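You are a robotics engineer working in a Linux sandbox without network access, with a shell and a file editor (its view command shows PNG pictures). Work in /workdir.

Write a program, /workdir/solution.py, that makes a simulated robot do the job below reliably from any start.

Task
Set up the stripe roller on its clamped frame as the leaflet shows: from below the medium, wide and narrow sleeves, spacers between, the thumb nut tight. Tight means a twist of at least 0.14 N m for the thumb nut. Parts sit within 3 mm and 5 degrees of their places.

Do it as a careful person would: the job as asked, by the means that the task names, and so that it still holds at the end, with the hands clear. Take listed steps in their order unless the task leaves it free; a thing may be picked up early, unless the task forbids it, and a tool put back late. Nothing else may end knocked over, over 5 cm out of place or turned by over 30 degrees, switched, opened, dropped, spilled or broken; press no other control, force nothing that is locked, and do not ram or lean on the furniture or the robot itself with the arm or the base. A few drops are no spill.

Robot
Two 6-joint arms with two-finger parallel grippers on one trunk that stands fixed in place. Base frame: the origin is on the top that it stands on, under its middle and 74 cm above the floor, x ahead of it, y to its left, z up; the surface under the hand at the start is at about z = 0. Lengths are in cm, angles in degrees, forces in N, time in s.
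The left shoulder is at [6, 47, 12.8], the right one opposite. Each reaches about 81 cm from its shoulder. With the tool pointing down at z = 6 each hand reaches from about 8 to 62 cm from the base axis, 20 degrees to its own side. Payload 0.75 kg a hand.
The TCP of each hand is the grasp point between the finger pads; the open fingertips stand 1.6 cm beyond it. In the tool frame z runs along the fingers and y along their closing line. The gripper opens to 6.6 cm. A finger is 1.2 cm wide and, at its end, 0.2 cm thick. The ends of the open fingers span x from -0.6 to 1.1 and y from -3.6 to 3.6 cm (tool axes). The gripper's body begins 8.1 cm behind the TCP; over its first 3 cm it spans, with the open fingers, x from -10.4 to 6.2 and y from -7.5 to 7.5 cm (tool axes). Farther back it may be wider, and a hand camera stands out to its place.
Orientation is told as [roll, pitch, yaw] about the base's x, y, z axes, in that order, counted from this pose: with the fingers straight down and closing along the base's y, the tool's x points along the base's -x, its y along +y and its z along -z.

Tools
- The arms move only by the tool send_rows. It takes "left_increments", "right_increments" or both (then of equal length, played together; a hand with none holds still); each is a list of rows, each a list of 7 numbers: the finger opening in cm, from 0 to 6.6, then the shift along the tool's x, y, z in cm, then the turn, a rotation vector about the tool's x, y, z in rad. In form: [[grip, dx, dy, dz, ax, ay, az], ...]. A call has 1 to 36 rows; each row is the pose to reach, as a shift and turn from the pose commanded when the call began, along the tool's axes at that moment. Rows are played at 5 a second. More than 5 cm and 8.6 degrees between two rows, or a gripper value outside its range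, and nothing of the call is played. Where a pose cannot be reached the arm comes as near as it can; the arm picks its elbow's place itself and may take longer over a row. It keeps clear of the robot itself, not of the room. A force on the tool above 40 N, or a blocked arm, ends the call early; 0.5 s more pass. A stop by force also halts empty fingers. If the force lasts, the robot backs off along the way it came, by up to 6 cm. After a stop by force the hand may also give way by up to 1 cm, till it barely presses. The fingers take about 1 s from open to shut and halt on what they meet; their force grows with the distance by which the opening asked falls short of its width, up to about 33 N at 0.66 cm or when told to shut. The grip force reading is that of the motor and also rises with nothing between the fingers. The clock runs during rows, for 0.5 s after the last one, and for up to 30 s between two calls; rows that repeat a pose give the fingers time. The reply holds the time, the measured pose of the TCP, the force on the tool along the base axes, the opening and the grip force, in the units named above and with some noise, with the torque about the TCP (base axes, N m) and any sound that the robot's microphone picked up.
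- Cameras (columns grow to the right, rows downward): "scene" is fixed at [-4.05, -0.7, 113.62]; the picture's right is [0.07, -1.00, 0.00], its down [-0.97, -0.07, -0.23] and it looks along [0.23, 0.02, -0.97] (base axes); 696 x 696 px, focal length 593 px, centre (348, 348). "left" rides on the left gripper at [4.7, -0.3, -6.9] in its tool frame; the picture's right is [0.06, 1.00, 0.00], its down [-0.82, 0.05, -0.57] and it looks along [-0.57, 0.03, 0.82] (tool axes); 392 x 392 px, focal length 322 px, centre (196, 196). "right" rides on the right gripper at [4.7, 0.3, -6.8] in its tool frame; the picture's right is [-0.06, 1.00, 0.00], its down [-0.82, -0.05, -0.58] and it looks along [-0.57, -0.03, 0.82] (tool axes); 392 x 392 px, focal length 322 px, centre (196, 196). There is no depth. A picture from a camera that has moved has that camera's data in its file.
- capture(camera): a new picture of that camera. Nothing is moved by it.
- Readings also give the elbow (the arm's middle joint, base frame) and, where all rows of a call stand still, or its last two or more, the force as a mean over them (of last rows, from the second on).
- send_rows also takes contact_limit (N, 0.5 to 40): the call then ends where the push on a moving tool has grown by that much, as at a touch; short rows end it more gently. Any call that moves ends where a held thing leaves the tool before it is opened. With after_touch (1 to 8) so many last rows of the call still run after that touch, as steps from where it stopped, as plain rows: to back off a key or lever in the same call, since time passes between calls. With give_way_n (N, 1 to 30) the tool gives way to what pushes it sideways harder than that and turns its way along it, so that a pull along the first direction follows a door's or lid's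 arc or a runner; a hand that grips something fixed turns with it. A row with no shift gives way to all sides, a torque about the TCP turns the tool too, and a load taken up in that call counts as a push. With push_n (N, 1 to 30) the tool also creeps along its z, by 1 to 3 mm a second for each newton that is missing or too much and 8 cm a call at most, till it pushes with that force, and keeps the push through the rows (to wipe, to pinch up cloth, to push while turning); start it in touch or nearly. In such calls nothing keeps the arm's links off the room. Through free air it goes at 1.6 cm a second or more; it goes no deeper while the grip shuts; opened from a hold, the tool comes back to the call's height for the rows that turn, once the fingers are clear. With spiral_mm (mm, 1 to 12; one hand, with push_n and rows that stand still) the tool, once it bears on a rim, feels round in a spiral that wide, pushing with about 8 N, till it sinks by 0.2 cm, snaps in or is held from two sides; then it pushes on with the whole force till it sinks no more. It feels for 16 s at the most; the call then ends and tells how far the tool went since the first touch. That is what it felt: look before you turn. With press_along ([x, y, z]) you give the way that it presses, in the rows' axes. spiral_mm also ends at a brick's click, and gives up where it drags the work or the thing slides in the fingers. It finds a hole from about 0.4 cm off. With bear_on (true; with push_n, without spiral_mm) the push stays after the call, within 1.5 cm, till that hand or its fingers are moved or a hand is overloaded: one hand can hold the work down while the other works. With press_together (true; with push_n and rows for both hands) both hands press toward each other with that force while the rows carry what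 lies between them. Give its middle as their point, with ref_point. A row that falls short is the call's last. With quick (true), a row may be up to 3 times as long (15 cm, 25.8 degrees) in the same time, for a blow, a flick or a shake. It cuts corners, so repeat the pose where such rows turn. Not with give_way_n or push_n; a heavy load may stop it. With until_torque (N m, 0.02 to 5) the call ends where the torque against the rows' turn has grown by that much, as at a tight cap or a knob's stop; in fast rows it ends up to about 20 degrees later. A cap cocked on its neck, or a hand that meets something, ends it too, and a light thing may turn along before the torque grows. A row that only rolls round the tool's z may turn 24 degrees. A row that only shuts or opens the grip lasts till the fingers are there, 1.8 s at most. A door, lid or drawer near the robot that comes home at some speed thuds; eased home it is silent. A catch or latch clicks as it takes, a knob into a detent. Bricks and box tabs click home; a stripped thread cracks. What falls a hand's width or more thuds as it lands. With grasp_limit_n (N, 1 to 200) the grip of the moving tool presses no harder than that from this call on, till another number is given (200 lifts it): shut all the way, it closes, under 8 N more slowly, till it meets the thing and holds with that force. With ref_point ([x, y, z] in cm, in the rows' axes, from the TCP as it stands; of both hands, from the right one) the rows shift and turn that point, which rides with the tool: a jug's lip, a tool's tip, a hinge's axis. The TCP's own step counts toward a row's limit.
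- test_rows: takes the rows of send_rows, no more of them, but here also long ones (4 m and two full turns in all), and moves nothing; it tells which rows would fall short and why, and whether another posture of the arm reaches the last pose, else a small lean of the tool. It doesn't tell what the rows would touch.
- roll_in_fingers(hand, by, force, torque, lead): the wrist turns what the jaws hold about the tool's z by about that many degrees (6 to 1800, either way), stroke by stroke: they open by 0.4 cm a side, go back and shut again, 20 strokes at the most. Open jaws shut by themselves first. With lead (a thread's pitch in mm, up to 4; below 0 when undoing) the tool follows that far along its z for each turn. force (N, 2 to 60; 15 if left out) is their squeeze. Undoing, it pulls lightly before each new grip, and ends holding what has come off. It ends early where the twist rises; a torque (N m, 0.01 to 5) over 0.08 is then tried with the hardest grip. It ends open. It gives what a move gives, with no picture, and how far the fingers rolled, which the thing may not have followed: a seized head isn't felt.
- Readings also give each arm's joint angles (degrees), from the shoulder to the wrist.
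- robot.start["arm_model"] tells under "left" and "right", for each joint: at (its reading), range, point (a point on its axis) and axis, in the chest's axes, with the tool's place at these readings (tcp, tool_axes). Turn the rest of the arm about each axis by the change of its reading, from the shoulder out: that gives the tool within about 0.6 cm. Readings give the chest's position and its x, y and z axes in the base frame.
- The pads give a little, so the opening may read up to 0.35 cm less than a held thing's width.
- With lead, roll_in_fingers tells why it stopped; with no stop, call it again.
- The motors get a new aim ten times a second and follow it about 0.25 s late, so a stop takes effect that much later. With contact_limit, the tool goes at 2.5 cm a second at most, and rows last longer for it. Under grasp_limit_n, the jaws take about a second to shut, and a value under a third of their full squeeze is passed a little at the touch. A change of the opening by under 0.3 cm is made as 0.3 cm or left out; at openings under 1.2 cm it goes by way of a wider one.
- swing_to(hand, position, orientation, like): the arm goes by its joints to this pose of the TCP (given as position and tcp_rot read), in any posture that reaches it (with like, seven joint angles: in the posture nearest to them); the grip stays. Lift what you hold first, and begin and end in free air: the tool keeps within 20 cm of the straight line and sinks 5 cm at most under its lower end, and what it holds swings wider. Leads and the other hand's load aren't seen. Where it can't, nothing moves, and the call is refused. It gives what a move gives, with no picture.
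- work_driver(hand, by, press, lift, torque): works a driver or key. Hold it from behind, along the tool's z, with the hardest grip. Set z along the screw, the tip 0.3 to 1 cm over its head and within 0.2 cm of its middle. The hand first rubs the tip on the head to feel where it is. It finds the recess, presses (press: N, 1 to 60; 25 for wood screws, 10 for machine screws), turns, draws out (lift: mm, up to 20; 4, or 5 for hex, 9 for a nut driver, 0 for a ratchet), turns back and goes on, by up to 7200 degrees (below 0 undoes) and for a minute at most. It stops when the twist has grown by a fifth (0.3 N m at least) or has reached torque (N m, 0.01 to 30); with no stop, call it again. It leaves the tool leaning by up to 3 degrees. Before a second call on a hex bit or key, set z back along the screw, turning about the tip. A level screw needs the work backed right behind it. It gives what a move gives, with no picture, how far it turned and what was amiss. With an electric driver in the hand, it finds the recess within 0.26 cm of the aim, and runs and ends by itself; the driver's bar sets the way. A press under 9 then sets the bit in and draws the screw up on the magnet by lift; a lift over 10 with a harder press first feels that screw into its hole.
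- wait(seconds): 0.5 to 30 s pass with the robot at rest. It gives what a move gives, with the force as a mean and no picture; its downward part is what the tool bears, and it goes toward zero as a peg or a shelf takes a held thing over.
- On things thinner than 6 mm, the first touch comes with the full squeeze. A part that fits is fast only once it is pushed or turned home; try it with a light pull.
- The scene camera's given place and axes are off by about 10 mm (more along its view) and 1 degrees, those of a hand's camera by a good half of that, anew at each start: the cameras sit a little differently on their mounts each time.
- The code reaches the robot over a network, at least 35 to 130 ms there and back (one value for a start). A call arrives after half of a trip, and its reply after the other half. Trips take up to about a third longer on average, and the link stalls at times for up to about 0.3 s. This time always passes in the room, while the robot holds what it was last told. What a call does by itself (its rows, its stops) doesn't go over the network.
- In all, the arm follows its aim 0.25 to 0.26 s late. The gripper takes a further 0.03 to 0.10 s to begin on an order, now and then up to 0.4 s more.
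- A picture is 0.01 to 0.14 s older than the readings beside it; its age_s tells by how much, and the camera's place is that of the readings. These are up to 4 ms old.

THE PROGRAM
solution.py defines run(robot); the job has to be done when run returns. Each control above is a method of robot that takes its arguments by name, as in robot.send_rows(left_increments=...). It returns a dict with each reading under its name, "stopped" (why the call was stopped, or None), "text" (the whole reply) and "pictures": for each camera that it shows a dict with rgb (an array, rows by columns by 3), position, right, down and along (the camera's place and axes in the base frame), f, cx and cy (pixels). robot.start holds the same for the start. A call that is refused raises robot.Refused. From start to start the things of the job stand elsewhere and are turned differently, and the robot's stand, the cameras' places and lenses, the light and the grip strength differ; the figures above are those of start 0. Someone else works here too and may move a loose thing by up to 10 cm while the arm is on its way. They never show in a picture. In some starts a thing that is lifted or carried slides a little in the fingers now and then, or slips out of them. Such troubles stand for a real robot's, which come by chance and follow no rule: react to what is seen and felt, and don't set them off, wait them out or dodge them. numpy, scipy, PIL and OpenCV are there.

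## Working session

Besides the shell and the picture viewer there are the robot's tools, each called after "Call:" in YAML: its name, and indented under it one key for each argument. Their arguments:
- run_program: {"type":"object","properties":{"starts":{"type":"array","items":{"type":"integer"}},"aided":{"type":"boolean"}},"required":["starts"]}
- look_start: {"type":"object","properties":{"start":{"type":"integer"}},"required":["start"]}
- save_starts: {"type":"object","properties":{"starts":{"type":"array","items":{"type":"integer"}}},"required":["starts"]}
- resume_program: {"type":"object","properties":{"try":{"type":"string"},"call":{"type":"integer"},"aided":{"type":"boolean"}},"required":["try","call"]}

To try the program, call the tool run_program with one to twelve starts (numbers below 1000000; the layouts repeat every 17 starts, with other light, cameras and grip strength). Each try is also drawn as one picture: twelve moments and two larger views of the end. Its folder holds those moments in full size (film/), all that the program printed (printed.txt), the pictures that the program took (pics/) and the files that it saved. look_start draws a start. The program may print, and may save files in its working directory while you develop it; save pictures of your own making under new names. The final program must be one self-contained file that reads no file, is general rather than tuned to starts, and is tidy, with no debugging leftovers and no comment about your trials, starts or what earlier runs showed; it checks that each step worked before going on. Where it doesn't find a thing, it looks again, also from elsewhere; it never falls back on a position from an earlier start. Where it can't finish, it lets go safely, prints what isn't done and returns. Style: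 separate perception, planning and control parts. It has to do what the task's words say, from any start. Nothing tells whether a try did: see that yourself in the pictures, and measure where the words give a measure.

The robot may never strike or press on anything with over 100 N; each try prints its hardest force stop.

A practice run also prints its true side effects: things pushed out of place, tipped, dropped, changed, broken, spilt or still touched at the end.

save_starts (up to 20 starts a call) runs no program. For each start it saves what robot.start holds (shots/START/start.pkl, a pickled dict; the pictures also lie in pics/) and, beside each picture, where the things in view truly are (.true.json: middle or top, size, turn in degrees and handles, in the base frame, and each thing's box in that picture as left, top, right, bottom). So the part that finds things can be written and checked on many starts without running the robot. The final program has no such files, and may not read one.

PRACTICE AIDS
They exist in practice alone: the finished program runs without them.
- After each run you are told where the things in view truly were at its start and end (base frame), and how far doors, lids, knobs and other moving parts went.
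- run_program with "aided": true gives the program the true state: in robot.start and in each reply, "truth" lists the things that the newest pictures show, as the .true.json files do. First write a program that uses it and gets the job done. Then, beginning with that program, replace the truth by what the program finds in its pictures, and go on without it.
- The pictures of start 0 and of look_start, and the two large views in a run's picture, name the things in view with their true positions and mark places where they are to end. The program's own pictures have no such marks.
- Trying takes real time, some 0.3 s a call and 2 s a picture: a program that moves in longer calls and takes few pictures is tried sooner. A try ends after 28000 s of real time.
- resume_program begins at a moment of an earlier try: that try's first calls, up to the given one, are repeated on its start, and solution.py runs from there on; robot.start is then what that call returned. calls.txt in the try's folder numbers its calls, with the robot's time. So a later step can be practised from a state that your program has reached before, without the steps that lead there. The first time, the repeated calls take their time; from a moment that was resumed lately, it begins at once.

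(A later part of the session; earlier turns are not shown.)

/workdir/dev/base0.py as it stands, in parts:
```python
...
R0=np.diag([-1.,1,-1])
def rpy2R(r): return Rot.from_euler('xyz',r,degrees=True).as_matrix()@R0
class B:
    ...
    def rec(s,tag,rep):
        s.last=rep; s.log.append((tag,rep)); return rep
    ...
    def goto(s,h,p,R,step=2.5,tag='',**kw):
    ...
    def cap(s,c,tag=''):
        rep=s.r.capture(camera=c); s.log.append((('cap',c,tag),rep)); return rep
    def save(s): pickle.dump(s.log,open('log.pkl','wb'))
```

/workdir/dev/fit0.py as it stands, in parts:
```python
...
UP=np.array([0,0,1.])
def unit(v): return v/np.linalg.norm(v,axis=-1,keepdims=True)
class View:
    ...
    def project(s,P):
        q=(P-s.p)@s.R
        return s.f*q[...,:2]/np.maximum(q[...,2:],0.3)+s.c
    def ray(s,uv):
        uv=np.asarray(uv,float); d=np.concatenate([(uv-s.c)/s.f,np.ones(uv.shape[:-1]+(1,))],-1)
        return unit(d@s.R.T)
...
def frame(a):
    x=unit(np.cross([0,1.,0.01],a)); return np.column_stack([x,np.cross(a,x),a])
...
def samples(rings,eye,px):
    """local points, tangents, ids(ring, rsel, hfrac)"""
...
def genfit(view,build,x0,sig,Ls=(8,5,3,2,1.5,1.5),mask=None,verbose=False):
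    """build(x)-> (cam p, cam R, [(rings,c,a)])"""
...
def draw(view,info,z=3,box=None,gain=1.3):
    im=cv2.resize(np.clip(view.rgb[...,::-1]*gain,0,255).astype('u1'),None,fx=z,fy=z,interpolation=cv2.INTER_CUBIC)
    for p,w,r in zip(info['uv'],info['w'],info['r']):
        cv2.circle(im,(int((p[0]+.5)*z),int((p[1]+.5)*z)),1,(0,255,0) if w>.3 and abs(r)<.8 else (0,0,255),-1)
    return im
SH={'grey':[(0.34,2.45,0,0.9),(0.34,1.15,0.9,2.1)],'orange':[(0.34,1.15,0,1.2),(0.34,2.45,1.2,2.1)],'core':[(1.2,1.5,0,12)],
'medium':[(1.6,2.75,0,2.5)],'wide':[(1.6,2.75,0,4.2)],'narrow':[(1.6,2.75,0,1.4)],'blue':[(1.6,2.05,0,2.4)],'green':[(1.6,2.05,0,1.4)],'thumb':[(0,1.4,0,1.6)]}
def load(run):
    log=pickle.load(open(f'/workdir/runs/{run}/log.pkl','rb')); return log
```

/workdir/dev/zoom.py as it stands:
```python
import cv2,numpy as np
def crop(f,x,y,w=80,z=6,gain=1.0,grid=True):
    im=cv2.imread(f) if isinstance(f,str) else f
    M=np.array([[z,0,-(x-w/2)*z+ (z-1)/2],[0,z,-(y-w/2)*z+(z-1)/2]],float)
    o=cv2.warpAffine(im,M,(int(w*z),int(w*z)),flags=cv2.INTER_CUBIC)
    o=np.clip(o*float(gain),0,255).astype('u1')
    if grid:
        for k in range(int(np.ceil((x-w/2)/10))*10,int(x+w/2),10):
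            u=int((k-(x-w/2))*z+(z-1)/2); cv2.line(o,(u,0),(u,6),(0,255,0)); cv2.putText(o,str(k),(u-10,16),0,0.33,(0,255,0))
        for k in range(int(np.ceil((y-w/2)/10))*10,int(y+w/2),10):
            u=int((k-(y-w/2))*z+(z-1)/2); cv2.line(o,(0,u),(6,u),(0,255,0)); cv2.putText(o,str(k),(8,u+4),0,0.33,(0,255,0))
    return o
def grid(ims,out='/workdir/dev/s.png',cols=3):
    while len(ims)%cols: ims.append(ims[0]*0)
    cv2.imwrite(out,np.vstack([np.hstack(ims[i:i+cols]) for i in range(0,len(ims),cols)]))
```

View /workdir/dev/s.png

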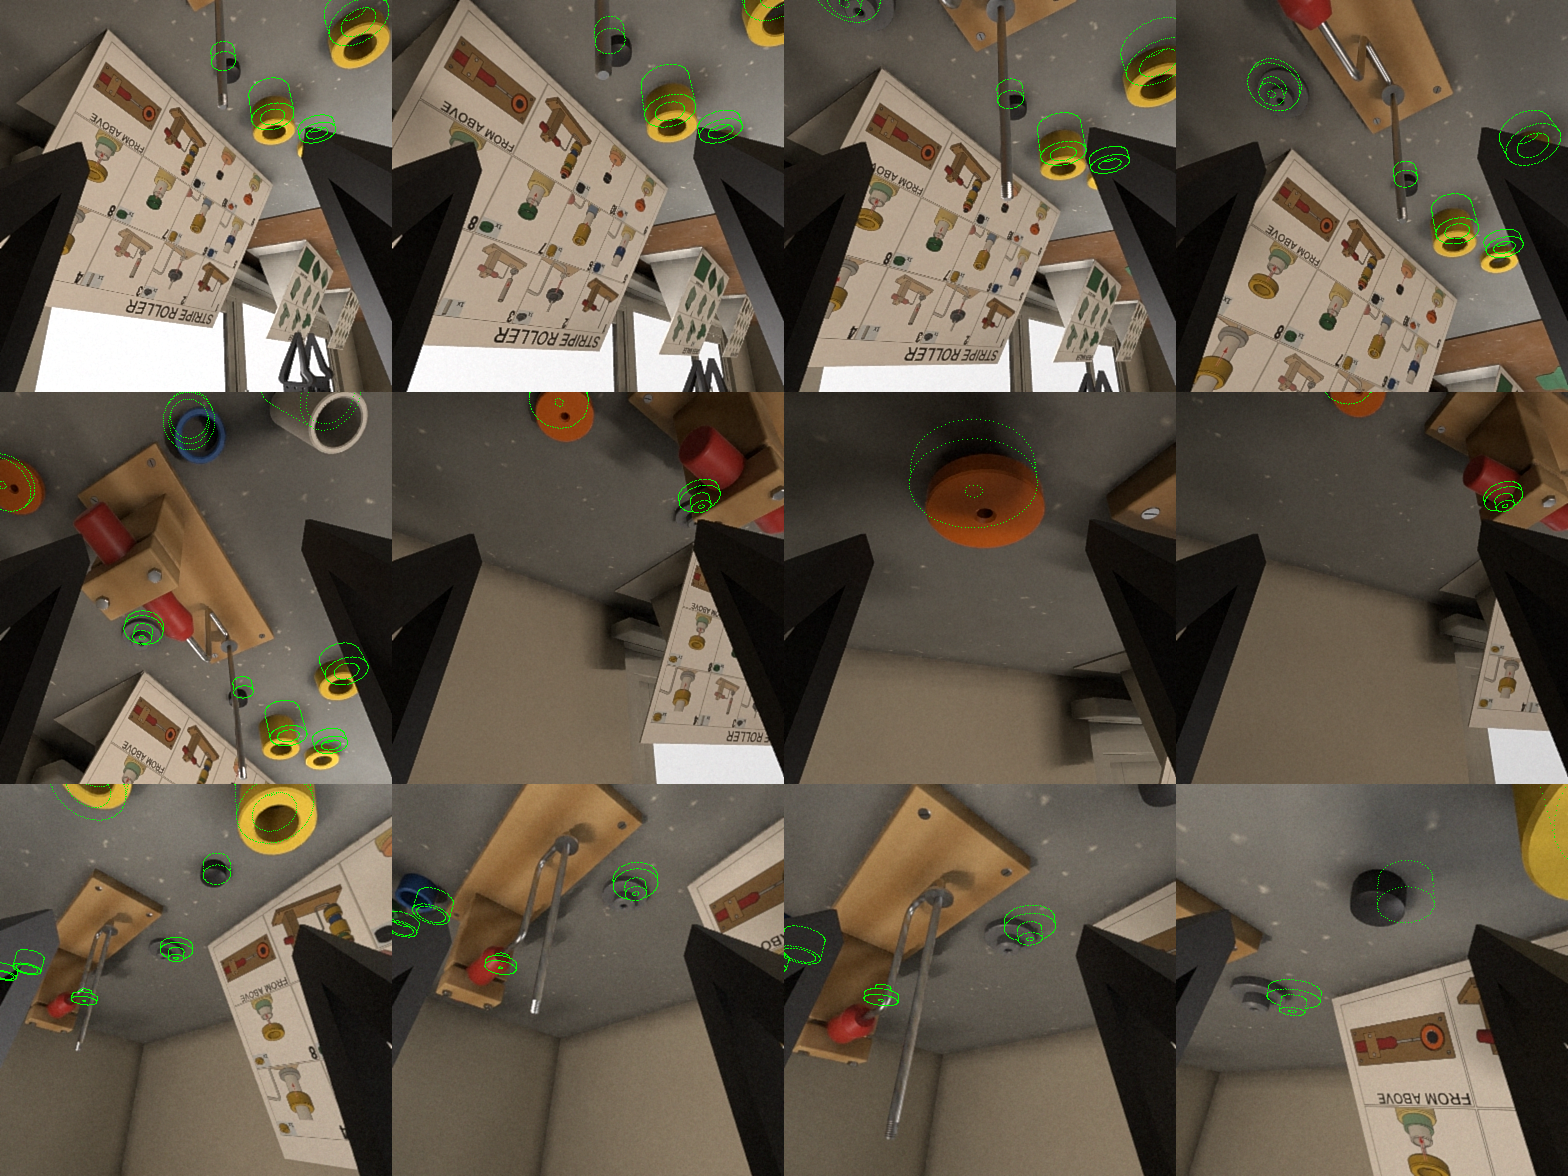

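```bash
cd /workdir/dev; cat >> fit0.py <<'E'
def coarse(view,S,rad=40,mask=None):
    gx=cv2.Sobel(view.ch,cv2.CV_32F,1,0)/8; gy=cv2.Sobel(view.ch,cv2.CV_32F,0,1)/8
    a,b,c=(gx*gx).sum(2),(gx*gy).sum(2),(gy*gy).sum(2); m=a+c+0.2**2
    T=np.dstack([(a-c)/m,2*b/m]); T=cv2.GaussianBlur(T,(0,0),1.2)
    T=np.pad(T,((rad,rad),(rad,rad),(0,0))); sc=np.zeros((2*rad+1,)*2); N=0
    for rings,c,a in S:
        F=frame(a); P,Tn,I=samples(rings,(view.p-c)@F,view.f/np.linalg.norm(view.p-c)); W=P@F.T+c
        uv=view.project(W); t=unit(view.project(W+0.01*Tn@F.T)-uv)
        for (u,v),(tx,ty) in zip(uv.round().astype(int),t):
            if 0<=u<view.rgb.shape[1] and 0<=v<view.rgb.shape[0]:
                sc+=T[v:v+2*rad+1,u:u+2*rad+1]@np.array([ty*ty-tx*tx,-2*tx*ty]); N+=1
    k=np.unravel_index(sc.argmax(),sc.shape); return np.array([k[1]-rad,k[0]-rad]),sc.max()/max(N,1)
def fingermask(v):
    g=cv2.GaussianBlur(v.rgb.astype('f4').max(2),(0,0),1.5)
    m=np.zeros(g.shape,'u1')
    cv2.fillPoly(m,[np.array([[0,140],[92,120],[98,170],[25,392],[0,392]]),np.array([[392,150],[295,115],[288,170],[365,392],[392,392]])],1)
    return m>0
def fk(model,q):
    """returns joint axes, points (base frame), tcp, R"""
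    R=np.eye(3); t=np.zeros(3); A=[];P=[]
    for j in range(7):
        a=R@np.array(model['axis'][j]); p=R@np.array(model['point'][j])+t
        if j==2: continue
        a=unit(a); A.append(a);P.append(p+[0,0,12.8])
        Rj=Rot.from_rotvec(a*np.radians(q[j]-model['at'][j])).as_matrix(); R=Rj@R; t=Rj@(t-p)+p
    return np.array(A),np.array(P),R@np.array(model['tcp'])+t+[0,0,12.8],R@np.array(model['tool_axes']).T
E
cat > cal1.py <<'E'
from fit0 import *
from zoom import grid
np.set_printoptions(precision=2,suppress=True,linewidth=200)
log=load('003_start0'); ims=[]; st=pickle.load(open('../shots/0/start.pkl','rb'))
out=[]
for tag,rep in log:
    if tag[0]!='cap': last=rep
    if tag[0]!='cap' or tag[1]=='scene': continue
    h=tag[1]; v=View(rep['pictures'][h]); S=[]; mask=fingermask(v)
    for t in rep['truth']:
        k=t['name'].split()[0]
        if k in SH:
            c=np.array(t['centre']); c[2]=0
            u=v.project(c)
            if (u>-20).all() and (u<400).all() and not mask[int(np.clip(u[1],0,391)),int(np.clip(u[0],0,391))]: S.append((SH[k],c,UP))
    if not S: continue
    sh,sc=coarse(v,S); p0,R0=v.p.copy(),v.R.copy()
    w0=R0@np.array([sh[1],-sh[0],0])/v.f*0.8
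    Ra=Rot.from_rotvec(w0).as_matrix()@R0
    x,info=genfit(v,lambda x:(p0+x[:3],Rot.from_rotvec(x[3:]).as_matrix()@Ra,S),np.zeros(6),[1,1,1,.06,.06,.06],Ls=(12,10,8,6,5,3,2,1.5,1.5),mask=mask)
    w=Rot.from_matrix(v.R@R0.T).as_rotvec()
    q=last[h+'_joint angles']; A,P,tcp,Rt=fk(st['arm_model'][h],q)
    J=np.vstack([np.cross(A,p0-P).T,A.T]); dq=np.linalg.solve(J,np.r_[v.p-p0,w])
    print(h,len(S),'dp',v.p-p0,'dw',np.degrees(w),'sd',info['sd'][:3],np.degrees(info['sd'][3:]),'dq',np.degrees(dq),'g %.2f %.2f'%(info['good'],info['rms']),'fk',tcp-last[h+'_position'])
    ims.append(draw(v,info,z=1)); out.append((h,v.p,v.R,v.rgb,v.f))
grid(ims[:12],cols=4); pickle.dump(out,open('cams0.pkl','wb'))
E
python3 cal1.py
```

```text
right 3 dp [-0.43 -0.32  0.43] dw [-3.11 -1.49  1.43] sd [0.15 0.11 0.13] [0.22 0.17 0.14] dq [ 1.37  0.06 -1.08 -2.68  3.   -0.32] g 0.69 0.31 fk [ 0.02 -0.   -0.05]
right 3 dp [-0.2  -0.09  1.04] dw [-4.05 -1.28  1.58] sd [0.18 0.1  0.18] [0.26 0.3  0.16] dq [ 1.11  1.08 -3.75 -2.74  5.61 -0.6 ] g 0.65 0.32 fk [ 0.03 -0.03  0.05]
right 4 dp [-0.55 -0.2   0.56] dw [-3.43 -1.72  1.34] sd [0.11 0.06 0.05] [0.11 0.14 0.11] dq [ 1.77  0.   -1.29 -3.68  3.46  0.96] g 0.59 0.32 fk [ 0.01 -0.03 -0.02]
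right 4 dp [ 0.12 -0.07  0.95] dw [-3.04 -0.1   2.04] sd [0.14 0.09 0.1 ] [0.16 0.22 0.09] dq [ 0.45  1.45 -3.62 -1.26  4.77 -1.73] g 0.73 0.33 fk [0.05 0.   0.02]
right 7 dp [ 0.44 -0.59  0.53] dw [-1.87  0.36  2.66] sd [0.03 0.01 0.02] [0.02 0.06 0.01] dq [-0.58  0.29 -1.03 -0.71  2.52 -3.25] g 0.69 0.39 fk [ 0.01 -0.02 -0.01]
right 2 dp [ 0.39 -1.14 -0.38] dw [0.51 1.47 0.56] sd [0.23 0.08 0.22] [0.17 0.56 0.13] dq [-4.6   0.16  0.58  3.86  0.93 -5.71] g 0.54 0.32 fk [ 0.02 -0.03 -0.03]
right 1 dp [0.62 0.41 1.14] dw [-5.66  6.77 -1.03] sd [0.11 0.22 0.05] [0.21 0.21 1.51] dq [ 1.3   2.99 -6.7  -8.39 12.29  9.15] g 0.52 0.27 fk [-0.01  0.   -0.03]
right 1 dp [-0.19 -0.05  0.16] dw [ 2.92 -3.42  3.76] sd [0.43 0.41 0.43] [0.78 0.93 0.98] dq [-0.91 -2.47  1.11  2.77 -3.28 -4.56] g 0.25 0.38 fk [ 0.   -0.01  0.  ]
left 4 dp [-0.31  0.08 -1.51] dw [-2.52  0.78  3.13] sd [0.06 0.03 0.04] [0.08 0.12 0.05] dq [-0.78 -1.04  3.7   1.37 -4.18  2.02] g 0.42 0.39 fk [ 0.02  0.03 -0.01]
left 4 dp [-0.3   0.45 -0.23] dw [-1.74 -3.2   1.65] sd [0.18 0.07 0.11] [0.15 0.19 0.17] dq [ 1.1  -2.22  3.18 -4.11 -3.81  3.96] g 0.32 0.39 fk [-0.03 -0.05  0.04]
left 2 dp [0.24 0.43 0.11] dw [ 2.41 -0.15  2.42] sd [0.22 0.07 0.26] [0.19 0.6  0.17] dq [-0.01  0.24 -0.72 -3.46  2.73  4.07] g 0.51 0.37 fk [-0.01 -0.03  0.06]
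left 2 dp [0.16 0.16 0.64] dw [-0.16  3.26  7.02] sd [0.07 0.03 0.09] [0.13 0.36 0.08] dq [-1.06 -0.23 -1.38  0.39  3.87  5.92] g 0.61 0.37 fk [ 0.01  0.   -0.  ]
left 2 dp [ 0.25 -0.72  0.11] dw [1.13 2.19 5.71] sd [0.24 0.2  0.18] [0.38 0.55 0.16] dq [-0.53  2.52 -3.78  0.53  3.59  5.09] g 0.66 0.35 fk [ 0.    0.03 -0.01]
```

View /workdir/dev/s.png

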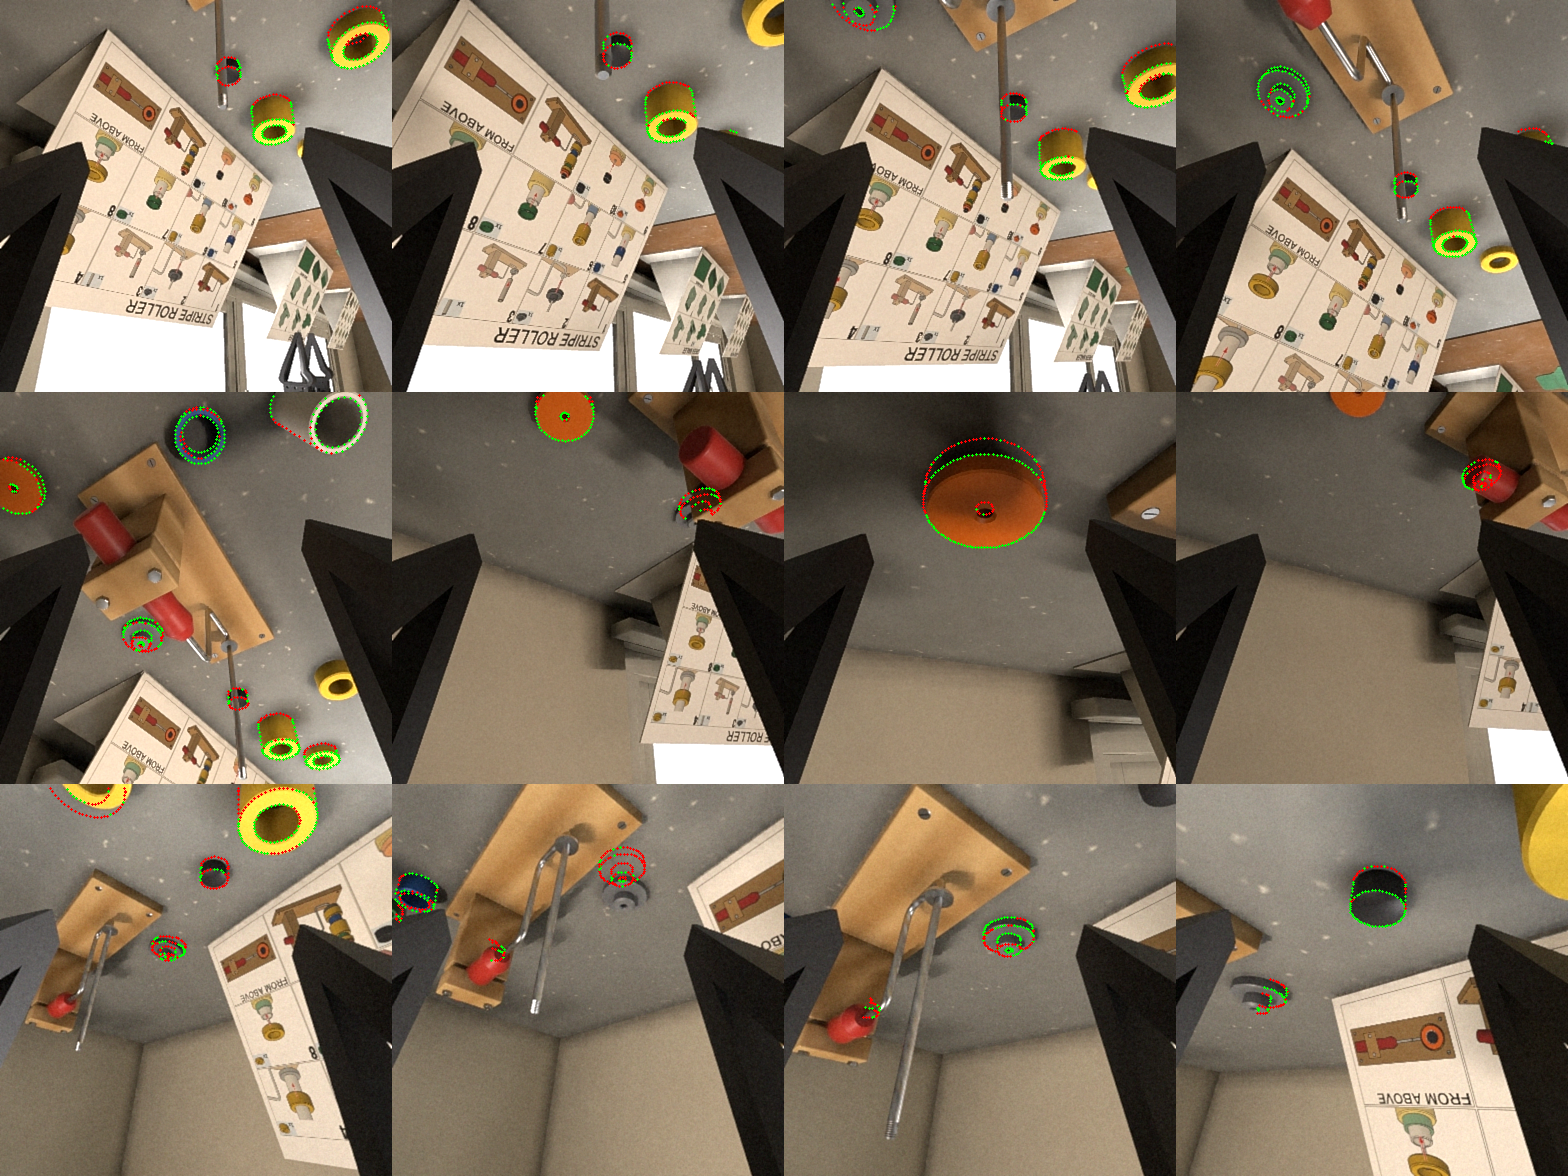

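```bash
cd /workdir; cat dev/base0.py > solution.py; cat >> solution.py <<'E'
import sys; sys.path.insert(0,'/workdir/dev')
from fit0 import fk
def run(robot):
    b=B(robot); h='right'; model=robot.start['arm_model'][h]
    b.goto(h,[27,-10,24],rpy2R([0,-25,60])); b.goto(h,[27,-10,24],rpy2R([0,-25,60]))
    q0=np.array(b.last['right_joint angles']); _,_,pc,Rc=fk(model,q0)
    def to(q,tag):
        nonlocal pc,Rc
        _,_,p,R=fk(model,q); d=Rc.T@(p-pc); w=Rot.from_matrix(Rc.T@R).as_rotvec(); pc,Rc=p,R
        rows=[[6.6,*map(float,d*k),*map(float,w*k)] for k in (.33,.67,1,1)]
        b.rec(('q',h,tag,q),robot.send_rows(right_increments=rows)); b.cap(h,tag)
    for j,sc in [(0,.4),(1,.4),(3,.4),(4,1),(5,1),(6,1)]:
        for o in [-4,0,2,1.5,1,0,-1,-2,-4,-3,-2,0]:
            q=q0.copy(); q[j]+=o*sc; to(q,(j,o*sc))
    b.save()
E
```

```text
(no output)
```

Call:
run_program:
  starts: [0]
  aided: true

```text
start 0: the program ran to its end; ended at 115 s after 146 calls; force stops 0; side effects: none; picture: runs/004_start0/film.png
truly, at the start (base frame, cm): grey end cap middle [40.5, -6.0, 1.1], turned -124.0 degrees; orange end cap middle [39.2, -27.5, 1.1], turned -131.0 degrees; core tube middle [14.9, -20.5, 6.0], turned -80.0 degrees; medium roller sleeve middle [21.6, 13.5, 1.3], turned -122.0 degrees; blue spacer middle [22.4, -22.5, 1.2], turned 130.0 degrees; wide roller sleeve middle [33.5, 20.6, 2.1], turned 56.0 degrees; green spacer middle [19.4, -30.0, 0.7], turned -73.0 degrees; narrow roller sleeve middle [30.0, 32.1, 0.7], turned -69.0 degrees; thumb nut middle [35.5, 10.9, 0.8], turned 143.0 degrees; leaflet middle [51.8, 21.4, 13.3], turned -85.0 degrees; red tester pot middle [22.5, 70.0, 1.5], turned -85.0 degrees; right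 window middle [76.2, 55.3, 53.7], turned to 0.0 degrees (shut 0.0, open 40.0)
truly, at the end (base frame, cm): grey end cap middle [40.5, -6.0, 1.1], turned -124.0 degrees; core tube middle [14.9, -20.5, 6.0], turned -80.0 degrees; medium roller sleeve middle [21.6, 13.5, 1.3], turned -122.0 degrees; blue spacer middle [22.4, -22.5, 1.2], turned 130.0 degrees; wide roller sleeve middle [33.5, 20.6, 2.1], turned 56.0 degrees; green spacer middle [19.4, -30.0, 0.7], turned -73.0 degrees; narrow roller sleeve middle [30.0, 32.1, 0.7], turned -69.0 degrees; thumb nut middle [35.5, 10.9, 0.8], turned 143.0 degrees; leaflet middle [51.8, 21.4, 13.3], turned -85.0 degrees; red tester pot middle [22.5, 70.0, 1.5], turned -85.0 degrees; right window middle [76.2, 55.3, 53.7], turned to 0.0 degrees (shut 0.0, open 40.0)
truly, parts that move: right window turns from 0 (shut) to 40 (open) degrees: 0 at the start, 0 to 0 on the way, 0 at the end
right  n 11 t 2.8 err [ 0.24 -0.05  0.39] [-0.  -0.4 -0.8] F [0.4, 0.6, 1.7] None [] 1.4
right  n 1 t 3.6 err [-0.01  0.03  0.01] [-0.1 -0.2  0.6] F [0.1, 1.3, 0.8] None [] 0.5
```

```bash
cd /workdir/dev; cat > cal2.py <<'E'
from fit0 import *
np.set_printoptions(precision=2,suppress=True,linewidth=200)
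log=load('004_start0'); st=pickle.load(open('../shots/0/start.pkl','rb')); h='right'; model=st['arm_model'][h]
seq=[(log[i][0],log[i][1],View(log[i+1][1]['pictures'][h])) for i in range(len(log)) if log[i][0][0]=='q']
ref=seq[1][2]; g0=cv2.cvtColor(ref.rgb,cv2.COLOR_RGB2GRAY); m=(~fingermask(ref)).astype('u1'); m[330:]=0; m[250:,255:]=0
m[:180,195:240]=0
sift=cv2.SIFT_create(contrastThreshold=0.015)
pts=cv2.goodFeaturesToTrack(g0,400,0.004,5,mask=m)[:,0]
# approx reference pose and planes
ref.R=Rot.from_rotvec(np.radians([-3.1,-1.4,1.4])).as_matrix()@ref.R; ref.p=ref.p+[-.4,-.3,.45]
d=ref.ray(pts); t0=-ref.p[2]/d[:,2]; t0[t0<0]=1e3
e=np.array([np.cos(np.radians(5)),np.sin(np.radians(5)),0]); c=np.array([51.8,21.4,0])-e*9.65; n=e*np.cos(np.radians(27))-UP*np.sin(np.radians(27))
t1=((c-ref.p)@n)/(d@n); X=ref.p+d*t1[:,None]; s=(X-c)@np.cross(UP,e); okl=(t1>0)&(abs(s)<20.5)&(X[:,2]>0.5)&(X[:,2]<26)
X=np.where(okl[:,None],X,ref.p+d*t0[:,None]); keep=okl|(t0<70); X=X[keep]; pts=pts[keep]; print(okl.sum(),keep.sum())
qr=np.array(seq[1][1]['right_joint angles']); A,P,tcp,Rt=fk(model,qr); J=np.vstack([np.cross(A,ref.p-P).T,A.T])
r0=View(log[5][1]['pictures'][h]); p00=ref.p.copy(); R00=ref.R.copy()
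for tag,rep,v in seq:
    dpr=v.p-r0.p; dwr=Rot.from_matrix(v.R@r0.R.T).as_rotvec()
    g=cv2.cvtColor(v.rgb,cv2.COLOR_RGB2GRAY); p,R=p00+dpr,Rot.from_rotvec(dwr).as_matrix()@R00
    v.p,v.R=p,R; init=v.project(X).astype('f4')
    p1,ok,err=cv2.calcOpticalFlowPyrLK(g0,g,pts.astype('f4'),init.copy(),winSize=(13,13),maxLevel=2,flags=cv2.OPTFLOW_USE_INITIAL_FLOW)
    ok=ok[:,0]>0
    def res(x):
        v.p=p00+x[:3]; v.R=Rot.from_rotvec(x[3:]).as_matrix()@R00; return (v.project(X[ok])-p1[ok]).ravel()
    x=np.r_[dpr,dwr]
    for fs in (3,.3): x=least_squares(res,x,loss='cauchy',f_scale=fs).x
    j=tag[2][0]; jj=[0,1,None,2,3,4,5][j]
    q=np.array(rep['right_joint angles'])
    print(j,'cmd %5.2f'%tag[2][1],'read',np.delete(q-qr,2),'true',np.degrees(np.linalg.solve(J,x)),'tcp t-r',np.round((x[:3]-dpr+np.cross(x[3:]-dwr,tcp-p00))@Rt,2),'%.2f'%np.median(abs(res(x))),rep['right_force'])
E
python3 cal2.py
```

```text
259 397
0 cmd -1.60 read [-0.9  0.  -0.2  0.   0.1 -0.1] true [-0.94 -0.07 -0.09 -0.03 -0.06 -0.05] tcp t-r [ 0.   -0.    0.01] 0.13 [-0.3, -0.5, 0.5]
0 cmd  0.00 read [0. 0. 0. 0. 0. 0.] true [ 0.  0. -0. -0.  0. -0.] tcp t-r [-0.47 -0.16  0.44] 0.00 [0.4, 0.5, 0.6]
0 cmd  0.80 read [ 0.7  0.   0.   0.1  0.  -0.2] true [ 0.61  0.05 -0.07  0.2   0.07 -0.14] tcp t-r [-0.   -0.   -0.01] 0.08 [0.7, 0.7, 1.0]
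0 cmd  0.60 read [ 0.7  0.   0.   0.2 -0.2 -0.3] true [ 0.66  0.05 -0.07  0.23 -0.04 -0.22] tcp t-r [ 0.    0.02 -0.02] 0.14 [0.6, 0.5, 0.7]
0 cmd  0.40 read [ 0.7  0.   0.   0.2 -0.2 -0.3] true [ 0.64  0.04  0.01  0.29 -0.11 -0.23] tcp t-r [-0.    0.02 -0.01] 0.17 [-0.5, 0.3, -0.3]
0 cmd  0.00 read [ 0.6  0.   0.1  0.3 -0.2 -0.3] true [ 0.54  0.04  0.    0.3  -0.06 -0.22] tcp t-r [ 0.    0.04 -0.01] 0.18 [-0.4, -0.4, 0.8]
0 cmd -0.40 read [ 0.1  0.   0.1  0.4 -0.2 -0.4] true [ 0.07  0.01  0.11  0.37 -0.19 -0.25] tcp t-r [0.02 0.02 0.02] 0.06 [0.8, -0.7, -0.3]
0 cmd -0.80 read [-0.2  0.   0.1  0.2 -0.2 -0.4] true [-0.3  -0.02  0.16  0.26 -0.28 -0.53] tcp t-r [ 0.01 -0.04 -0.01] 0.27 [-0.7, -0.5, -0.1]
0 cmd -1.60 read [-1.1  0.   0.1  0.2 -0.2 -0.4] true [-1.08 -0.06  0.24  0.2  -0.34 -0.28] tcp t-r [0.03 0.02 0.03] 0.08 [-0.3, 0.7, -0.2]
0 cmd -1.20 read [-1.1  0.   0.1  0.4 -0.2 -0.4] true [-1.05 -0.07  0.27  0.3  -0.35 -0.24] tcp t-r [0.03 0.02 0.03] 0.09 [0.1, 1.1, 0.5]
0 cmd -0.80 read [-0.9  0.   0.1  0.2 -0.2 -0.1] true [-0.89 -0.11  0.38  0.1  -0.43  0.04] tcp t-r [0.06 0.03 0.02] 0.28 [0.6, -0.3, 0.7]
0 cmd  0.00 read [ 0.1  0.   0.1  0.1 -0.4 -0.1] true [ 0.06 -0.04  0.29  0.02 -0.52  0.07] tcp t-r [0.   0.02 0.02] 0.13 [-0.2, 0.2, 0.4]
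1 cmd -1.60 read [ 0.1 -0.8  0.1  0.1  0.  -0.2] true [ 0.01 -0.81  0.14  0.15 -0.   -0.2 ] tcp t-r [ 0.   -0.02  0.01] 0.11 [1.0, 0.6, 0.4]
1 cmd  0.00 read [ 0.2 -0.4  0.1 -0.2  0.1  0. ] true [ 0.15 -0.41  0.18 -0.19  0.11  0.1 ] tcp t-r [0.01 0.01 0.01] 0.08 [-1.3, -0.8, -0.2]
1 cmd  0.80 read [ 0.1  0.3  0.2 -0.1 -0.1  0. ] true [ 0.15  0.27  0.26 -0.11 -0.11  0.12] tcp t-r [ 0.    0.01 -0.01] 0.07 [0.3, 0.0, 0.8]
1 cmd  0.60 read [ 0.2  0.3  0.2  0.  -0.1  0. ] true [ 0.18  0.28  0.28 -0.13 -0.12  0.15] tcp t-r [ 0.01  0.01 -0.01] 0.06 [0.0, -0.6, 0.5]
1 cmd  0.40 read [0.2 0.4 0.2 0.  0.2 0. ] true [ 0.22  0.29  0.26 -0.15  0.18  0.21] tcp t-r [0.02 0.03 0.  ] 0.06 [-1.8, -0.9, -0.7]
1 cmd  0.00 read [ 0.2  0.4  0.1 -0.1  0.   0. ] true [ 0.19  0.3   0.25 -0.12 -0.1   0.16] tcp t-r [0.02 0.03 0.02] 0.11 [-0.2, -0.7, -0.8]
1 cmd -0.40 read [ 0.2  0.4  0.1 -0.2  0.2  0.1] true [ 0.21  0.27  0.23 -0.23  0.09  0.25] tcp t-r [ 0.01  0.01 -0.01] 0.13 [0.1, 0.4, -1.5]
1 cmd -0.80 read [ 0.2  0.1  0.1 -0.1  0.3 -0.2] true [ 0.25  0.04  0.26 -0.19  0.12 -0.05] tcp t-r [0.03 0.03 0.02] 0.27 [0.2, 1.3, -0.6]
1 cmd -1.60 read [ 0.2 -0.8  0.   0.   0.  -0.1] true [ 0.16 -0.72  0.02  0.06  0.06 -0.15] tcp t-r [-0.01 -0.02  0.01] 0.13 [0.6, 1.2, -0.1]
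1 cmd -1.20 read [ 0.2 -0.8  0.1 -0.1 -0.3 -0.1] true [ 0.14 -0.75  0.04  0.02 -0.29 -0.18] tcp t-r [0.01 0.02 0.03] 0.14 [1.6, 2.1, 0.6]
1 cmd -0.80 read [ 0.2 -0.8  0.1 -0.1 -0.3 -0.1] true [ 0.12 -0.72  0.04  0.05 -0.29 -0.23] tcp t-r [-0.    0.02  0.03] 0.19 [0.8, 0.6, 0.5]
1 cmd  0.00 read [ 0.2 -0.3  0.1 -0.1 -0.3 -0.1] true [ 0.2  -0.28  0.2  -0.15 -0.39 -0.04] tcp t-r [ 0.01 -0.    0.03] 0.14 [0.1, -1.3, 1.6]
3 cmd -1.60 read [ 0.2 -0.2 -0.9  0.   0.  -0.1] true [-0.01 -0.08 -1.07  0.25  0.15 -0.4 ] tcp t-r [-0.05 -0.05 -0.  ] 0.35 [-2.4, -1.4, -1.6]
3 cmd  0.00 read [ 0.2 -0.2 -0.2  0.1 -0.2 -0.1] true [ 0.18 -0.18 -0.18  0.1  -0.17 -0.07] tcp t-r [-0.01 -0.01  0.01] 0.18 [0.1, 1.1, 1.1]
3 cmd  0.80 read [ 0.2 -0.2  0.6  0.1 -0.2 -0.1] true [ 0.26 -0.26  0.76 -0.01 -0.24  0.07] tcp t-r [0.03 0.01 0.01] 0.07 [0.7, 1.1, 1.2]
3 cmd  0.60 read [ 0.2 -0.2  0.7  0.1 -0.2 -0.1] true [ 0.33 -0.3   0.9  -0.1  -0.33  0.17] tcp t-r [0.06 0.04 0.03] 0.22 [0.4, -0.3, 0.7]
3 cmd  0.40 read [ 0.2 -0.1  0.7  0.1  0.1 -0.1] true [ 0.29 -0.22  0.78 -0.03  0.06  0.12] tcp t-r [-0.01  0.03 -0.02] 0.14 [-1.4, -1.7, -0.2]
3 cmd  0.00 read [ 0.2 -0.1  0.6  0.  -0.3 -0.1] true [ 0.31 -0.21  0.78 -0.07 -0.34  0.13] tcp t-r [0.02 0.04 0.  ] 0.13 [-1.5, -0.8, -1.7]
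3 cmd -0.40 read [ 0.2 -0.1  0.4  0.   0.  -0.1] true [ 0.26 -0.15  0.41  0.01 -0.07  0.05] tcp t-r [0.01 0.01 0.02] 0.07 [-1.8, -1.2, -1.0]
3 cmd -0.80 read [ 0.2 -0.1 -0.1  0.   0.1 -0.1] true [ 0.26 -0.13  0.    0.01  0.09  0.04] tcp t-r [0.01 0.02 0.01] 0.12 [-0.8, -1.3, -1.1]
3 cmd -1.60 read [ 0.3 -0.1 -0.6 -0.1 -0.1 -0.1] true [ 0.14 -0.04 -0.7   0.06 -0.02 -0.15] tcp t-r [-0.03 -0.01  0.01] 0.10 [-1.0, -0.8, -1.1]
3 cmd -1.20 read [ 0.3 -0.1 -0.7 -0.1  0.3 -0.1] true [ 0.13 -0.06 -0.78  0.07  0.41 -0.17] tcp t-r [-0.03 -0.02  0.  ] 0.10 [-1.2, -2.2, -0.8]
3 cmd -0.80 read [ 0.3 -0.1 -0.7 -0.1 -0.2 -0.1] true [ 0.03  0.03 -0.94  0.18 -0.03 -0.37] tcp t-r [-0.05 -0.07 -0.01] 0.39 [0.6, 0.9, 1.6]
3 cmd  0.00 read [ 0.3 -0.1  0.1  0.  -0.3 -0.1] true [ 0.19 -0.11  0.1   0.04 -0.31 -0.08] tcp t-r [ 0.01 -0.01  0.01] 0.06 [-0.5, 0.3, 1.0]
4 cmd -4.00 read [ 0.3 -0.1  0.1 -4.  -0.4  0. ] true [ 0.2  -0.07 -0.04 -3.96 -0.07 -0.12] tcp t-r [-0.    0.01  0.  ] 0.32 [-0.1, 0.3, 0.2]
4 cmd  0.00 read [ 0.3 -0.1  0.1  0.  -0.2  0. ] true [ 0.23 -0.11  0.16 -0.   -0.23 -0.02] tcp t-r [ 0.01 -0.    0.01] 0.24 [0.8, 0.9, 0.4]
4 cmd  2.00 read [ 0.3 -0.1  0.1  1.6 -0.2 -0.1] true [ 0.27 -0.09  0.17  1.59 -0.18  0.1 ] tcp t-r [ 0.01 -0.    0.01] 0.17 [0.5, 0.1, 0.5]
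4 cmd  1.50 read [ 0.3 -0.1  0.2  1.7 -0.2 -0.1] true [ 0.21 -0.07  0.13  1.76 -0.12 -0.01] tcp t-r [ 0.   -0.03  0.  ] 0.11 [-0.2, -0.7, -0.3]
4 cmd  1.00 read [ 0.3 -0.1  0.2  1.2 -0.1 -0.1] true [ 0.22 -0.06  0.12  1.27 -0.08 -0.05] tcp t-r [-0.   -0.02  0.  ] 0.09 [-0.7, -0.7, -0.3]
4 cmd  0.00 read [ 0.3 -0.1  0.2  0.2  0.1 -0.1] true [ 0.27 -0.1   0.2   0.21  0.1   0.01] tcp t-r [ 0.01  0.01 -0.  ] 0.08 [0.2, -0.5, 0.7]
4 cmd -1.00 read [ 0.3 -0.1  0.2 -0.9  0.  -0.1] true [ 0.27 -0.11  0.25 -0.92 -0.03 -0.01] tcp t-r [ 0.01  0.03 -0.  ] 0.08 [0.5, -0.4, 0.4]
4 cmd -2.00 read [ 0.3 -0.1  0.2 -1.8 -0.1 -0.1] true [ 0.22 -0.11  0.23 -1.81 -0.1  -0.12] tcp t-r [ 0.03 -0.    0.01] 0.16 [-0.1, 0.1, -0.6]
4 cmd -4.00 read [ 0.3 -0.1  0.2 -3.9 -0.2 -0.1] true [ 0.21 -0.08  0.13 -3.92 -0.12 -0.18] tcp t-r [ 0.01 -0.    0.01] 0.28 [0.6, 0.1, 0.7]
4 cmd -3.00 read [ 0.3 -0.1  0.2 -3.1 -0.1 -0.1] true [ 0.3  -0.13  0.28 -3.19 -0.1  -0.02] tcp t-r [0.04 0.02 0.03] 0.24 [0.5, 0.6, -0.2]
4 cmd -2.00 read [ 0.3 -0.1  0.2 -2.3 -0.1 -0.1] true [ 0.32 -0.12  0.27 -2.43 -0.12  0.04] tcp t-r [0.03 0.04 0.01] 0.15 [0.4, 0.0, -0.1]
4 cmd  0.00 read [ 0.3 -0.1  0.2  0.   0.1 -0.1] true [ 0.32 -0.11  0.29 -0.06  0.03  0.09] tcp t-r [-0.    0.05 -0.  ] 0.09 [-0.7, -0.5, 0.3]
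5 cmd -4.00 read [ 0.3 -0.1  0.2 -0.1 -3.8 -0.1] true [ 0.04  0.11 -0.07  0.16 -3.58 -0.45] tcp t-r [-0.04 -0.06  0.07] 0.27 [-0.1, -0.8, -0.2]
5 cmd  0.00 read [ 0.3 -0.1  0.2  0.  -0.4 -0.1] true [ 0.31 -0.1   0.32 -0.03 -0.4   0.04] tcp t-r [0.02 0.03 0.01] 0.11 [0.0, 0.6, 0.0]
5 cmd  2.00 read [ 0.3 -0.1  0.2  0.   1.6 -0.1] true [ 0.29 -0.11  0.26 -0.01  1.6   0.04] tcp t-r [ 0.01  0.01 -0.05] 0.09 [0.7, 1.9, 0.8]
5 cmd  1.50 read [ 0.3 -0.1  0.2  0.   1.2 -0.1] true [ 0.31 -0.11  0.26 -0.    1.34  0.07] tcp t-r [ 0.01  0.02 -0.04] 0.12 [0.5, 0.4, -0.3]
5 cmd  1.00 read [ 0.3 -0.1  0.2  0.   0.7 -0.1] true [ 0.3  -0.1   0.31  0.02  0.68  0.05] tcp t-r [0.01 0.03 0.  ] 0.10 [1.3, 0.1, 0.7]
5 cmd  0.00 read [ 0.3 -0.1  0.3  0.   0.  -0.1] true [ 0.32 -0.1   0.35 -0.04 -0.09  0.06] tcp t-r [ 0.02  0.04 -0.03] 0.14 [0.1, 0.2, 0.9]
5 cmd -1.00 read [ 0.3 -0.1  0.3  0.  -0.8 -0.1] true [ 0.24 -0.06  0.3   0.02 -0.85 -0.07] tcp t-r [ 0.02  0.02 -0.  ] 0.07 [0.5, 0.5, 0.1]
5 cmd -2.00 read [ 0.3 -0.1  0.3 -0.1 -2.1 -0.1] true [ 0.22 -0.01  0.26 -0.   -2.13 -0.15] tcp t-r [ 0.02 -0.02  0.03] 0.19 [-0.2, 0.8, 1.1]
5 cmd -4.00 read [ 0.3 -0.1  0.3 -0.1 -4.  -0.1] true [ 0.08  0.11  0.04  0.13 -3.8  -0.41] tcp t-r [-0.03 -0.06  0.04] 0.30 [0.4, 0.2, -0.2]
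5 cmd -3.00 read [ 0.3 -0.1  0.3  0.1 -3.3 -0.1] true [ 0.17  0.04  0.19  0.2  -3.22 -0.24] tcp t-r [-0.02 -0.03  0.06] 0.14 [-0.2, 1.3, 0.3]
5 cmd -2.00 read [ 0.3 -0.1  0.3  0.2 -2.3 -0.1] true [ 0.2  -0.04  0.35  0.29 -2.35 -0.19] tcp t-r [ 0.03 -0.03  0.05] 0.31 [-1.0, 0.7, -0.6]
5 cmd  0.00 read [ 0.3  0.   0.3  0.  -0.3 -0.1] true [ 0.33 -0.09  0.37 -0.11 -0.35  0.06] tcp t-r [0.03 0.04 0.01] 0.14 [0.1, -0.5, 0.3]
6 cmd -4.00 read [ 0.3  0.   0.3  0.  -0.3 -4.1] true [ 0.14  0.02  0.23  0.27 -0.14 -4.34] tcp t-r [ 0.02 -0.02 -0.  ] 0.34 [-0.1, -0.2, 0.1]
6 cmd  0.00 read [ 0.3  0.   0.3 -0.1 -0.2 -0.2] true [ 0.32 -0.07  0.36 -0.13 -0.26 -0.04] tcp t-r [0.01 0.03 0.01] 0.06 [0.3, 0.4, -1.0]
6 cmd  2.00 read [ 0.3  0.   0.3  0.2 -0.3  1.5] true [ 0.4  -0.12  0.5  -0.07 -0.47  1.79] tcp t-r [0.02 0.04 0.04] 0.50 [1.0, -0.3, 0.4]
6 cmd  1.50 read [ 0.3  0.   0.3  0.2 -0.3  1.5] true [ 0.36 -0.11  0.45  0.01 -0.39  1.76] tcp t-r [0.01 0.03 0.02] 0.22 [1.4, 0.7, 0.8]
6 cmd  1.00 read [ 0.3 -0.1  0.3  0.2 -0.4  1.1] true [ 0.34 -0.13  0.5   0.06 -0.56  1.32] tcp t-r [0.05 0.03 0.01] 0.15 [0.7, 1.1, 0.8]
6 cmd  0.00 read [ 0.3 -0.1  0.4  0.1 -0.5  0. ] true [ 0.34 -0.1   0.5  -0.04 -0.61  0.26] tcp t-r [0.01 0.04 0.04] 0.17 [0.8, 1.3, 0.8]
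6 cmd -1.00 read [ 0.3 -0.1  0.4  0.  -0.1 -0.8] true [ 0.35 -0.12  0.52 -0.11 -0.18 -0.55] tcp t-r [0.05 0.04 0.03] 0.26 [-1.1, -0.6, 0.3]
6 cmd -2.00 read [ 0.3 -0.1  0.4  0.1 -0.3 -1.9] true [ 0.25 -0.06  0.42  0.16 -0.32 -1.9 ] tcp t-r [ 0.04  0.02 -0.01] 0.10 [-0.8, 0.6, -0.1]
6 cmd -4.00 read [ 0.3 -0.1  0.4  0.1 -0.3 -4. ] true [ 0.15 -0.01  0.34  0.32 -0.17 -4.17] tcp t-r [ 0.03 -0.    0.01] 0.29 [-0.6, 0.0, -1.3]
6 cmd -3.00 read [ 0.3  0.   0.4  0.  -0.3 -3.4] true [ 0.25 -0.05  0.42  0.08 -0.23 -3.4 ] tcp t-r [0.05 0.04 0.02] 0.27 [-1.4, -1.2, -1.0]
6 cmd -2.00 read [ 0.3  0.   0.4  0.2 -0.3 -2.3] true [ 0.27 -0.06  0.38  0.19 -0.18 -2.25] tcp t-r [ 0.03  0.02 -0.02] 0.36 [-0.3, -0.7, -0.2]
6 cmd  0.00 read [ 0.3  0.   0.4  0.2 -0.3 -0.7] true [ 0.3  -0.08  0.47  0.16 -0.34 -0.57] tcp t-r [0.01 0.03 0.01] 0.12 [0.1, 0.1, -0.4]
```

```bash
cd /workdir; cat dev/base0.py > solution.py; cat >> solution.py <<'E'
def run(robot):
    b=B(robot)
    def truth(n):
        r=b.cap('scene'); return np.array([t['centre'] for t in r['truth'] if t['name'].startswith(n)][0])
    def look(h,c,az,tilt,dist,tag,side=0):
        R=rpy2R([0,-tilt,az]); cam=np.array([4.7,0,-6.9]); al=np.array([-.57,0,.82])
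        p=np.array(c)-R@(cam+al*dist+np.array([0.82,0,0.57])*1.5+[0,side,0])
        b.goto(h,p,R,tag=tag); b.goto(h,p,R); b.cap(h,tag)
    T={t['name'].split()[0]:t['centre'] for t in robot.start['truth'] if 'size' in t}
    print(T)
    for n,az in [('narrow',-30),('wide',-45),('medium',-60)]:
        c=T[n]; b.goto('left',[c[0]-3,c[1]+3,16],rpy2R([0,0,az]))
        look('left',c,az,0,14,n); look('left',c,az,25,14,n); look('left',c,az,35,15,n)
        b.goto('left',[c[0]-3,c[1]+3,16],rpy2R([0,0,az]))
    for n,az in [('grey',-90)]:
        c=T[n]; b.goto('left',[c[0]-3,c[1]+10,26],rpy2R([0,-10,az]));b.goto('left',[c[0],c[1]+5,26],rpy2R([0,-25,az]))
        look('left',c,az,25,14,n);look('left',c,az,35,14,n)
        b.goto('left',[c[0],c[1]+5,26],rpy2R([0,-25,az]))
    b.goto('left',[25,20,28],rpy2R([0,-20,-60]))
    rod=np.array([30.5,-1.7,0])
    for z,tilt,d,s in [(12,10,28,0),(12,45,22,0),(12,45,22,3),(12,45,22,-3),(18,45,14,0),(18,45,12,2),(18,45,12,-2),(18,20,14,0),(4,10,22,0)]:
        look('left',rod+[0,0,z],-63,tilt,d,'rod',s)
    b.goto('left',[25,20,28],rpy2R([0,-20,-60]))
    for z,tilt,d,s in [(12,10,28,0),(14,35,24,0),(19,45,14,0),(19,45,12,2),(19,45,12,-2),(18,20,14,0)]:
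        look('right',rod+[0,0,z],60,tilt,d,'rod',s)
    b.goto('right',[22,-28,24],rpy2R([0,0,90]))
    look('right',T['core'],70,0,22,'core'); look('right',np.array(T['core'])+[0,0,5],70,15,15,'core')
    b.goto('right',[22,-28,24],rpy2R([0,0,60]))
    look('right',T['blue'],90,0,17,'blue'); look('right',T['green'],60,0,13,'green'); look('right',T['green'],60,20,13,'green')
    b.goto('right',[22,-30,24],rpy2R([0,0,60]))
    b.save()
E
```

```text
(no output)
```

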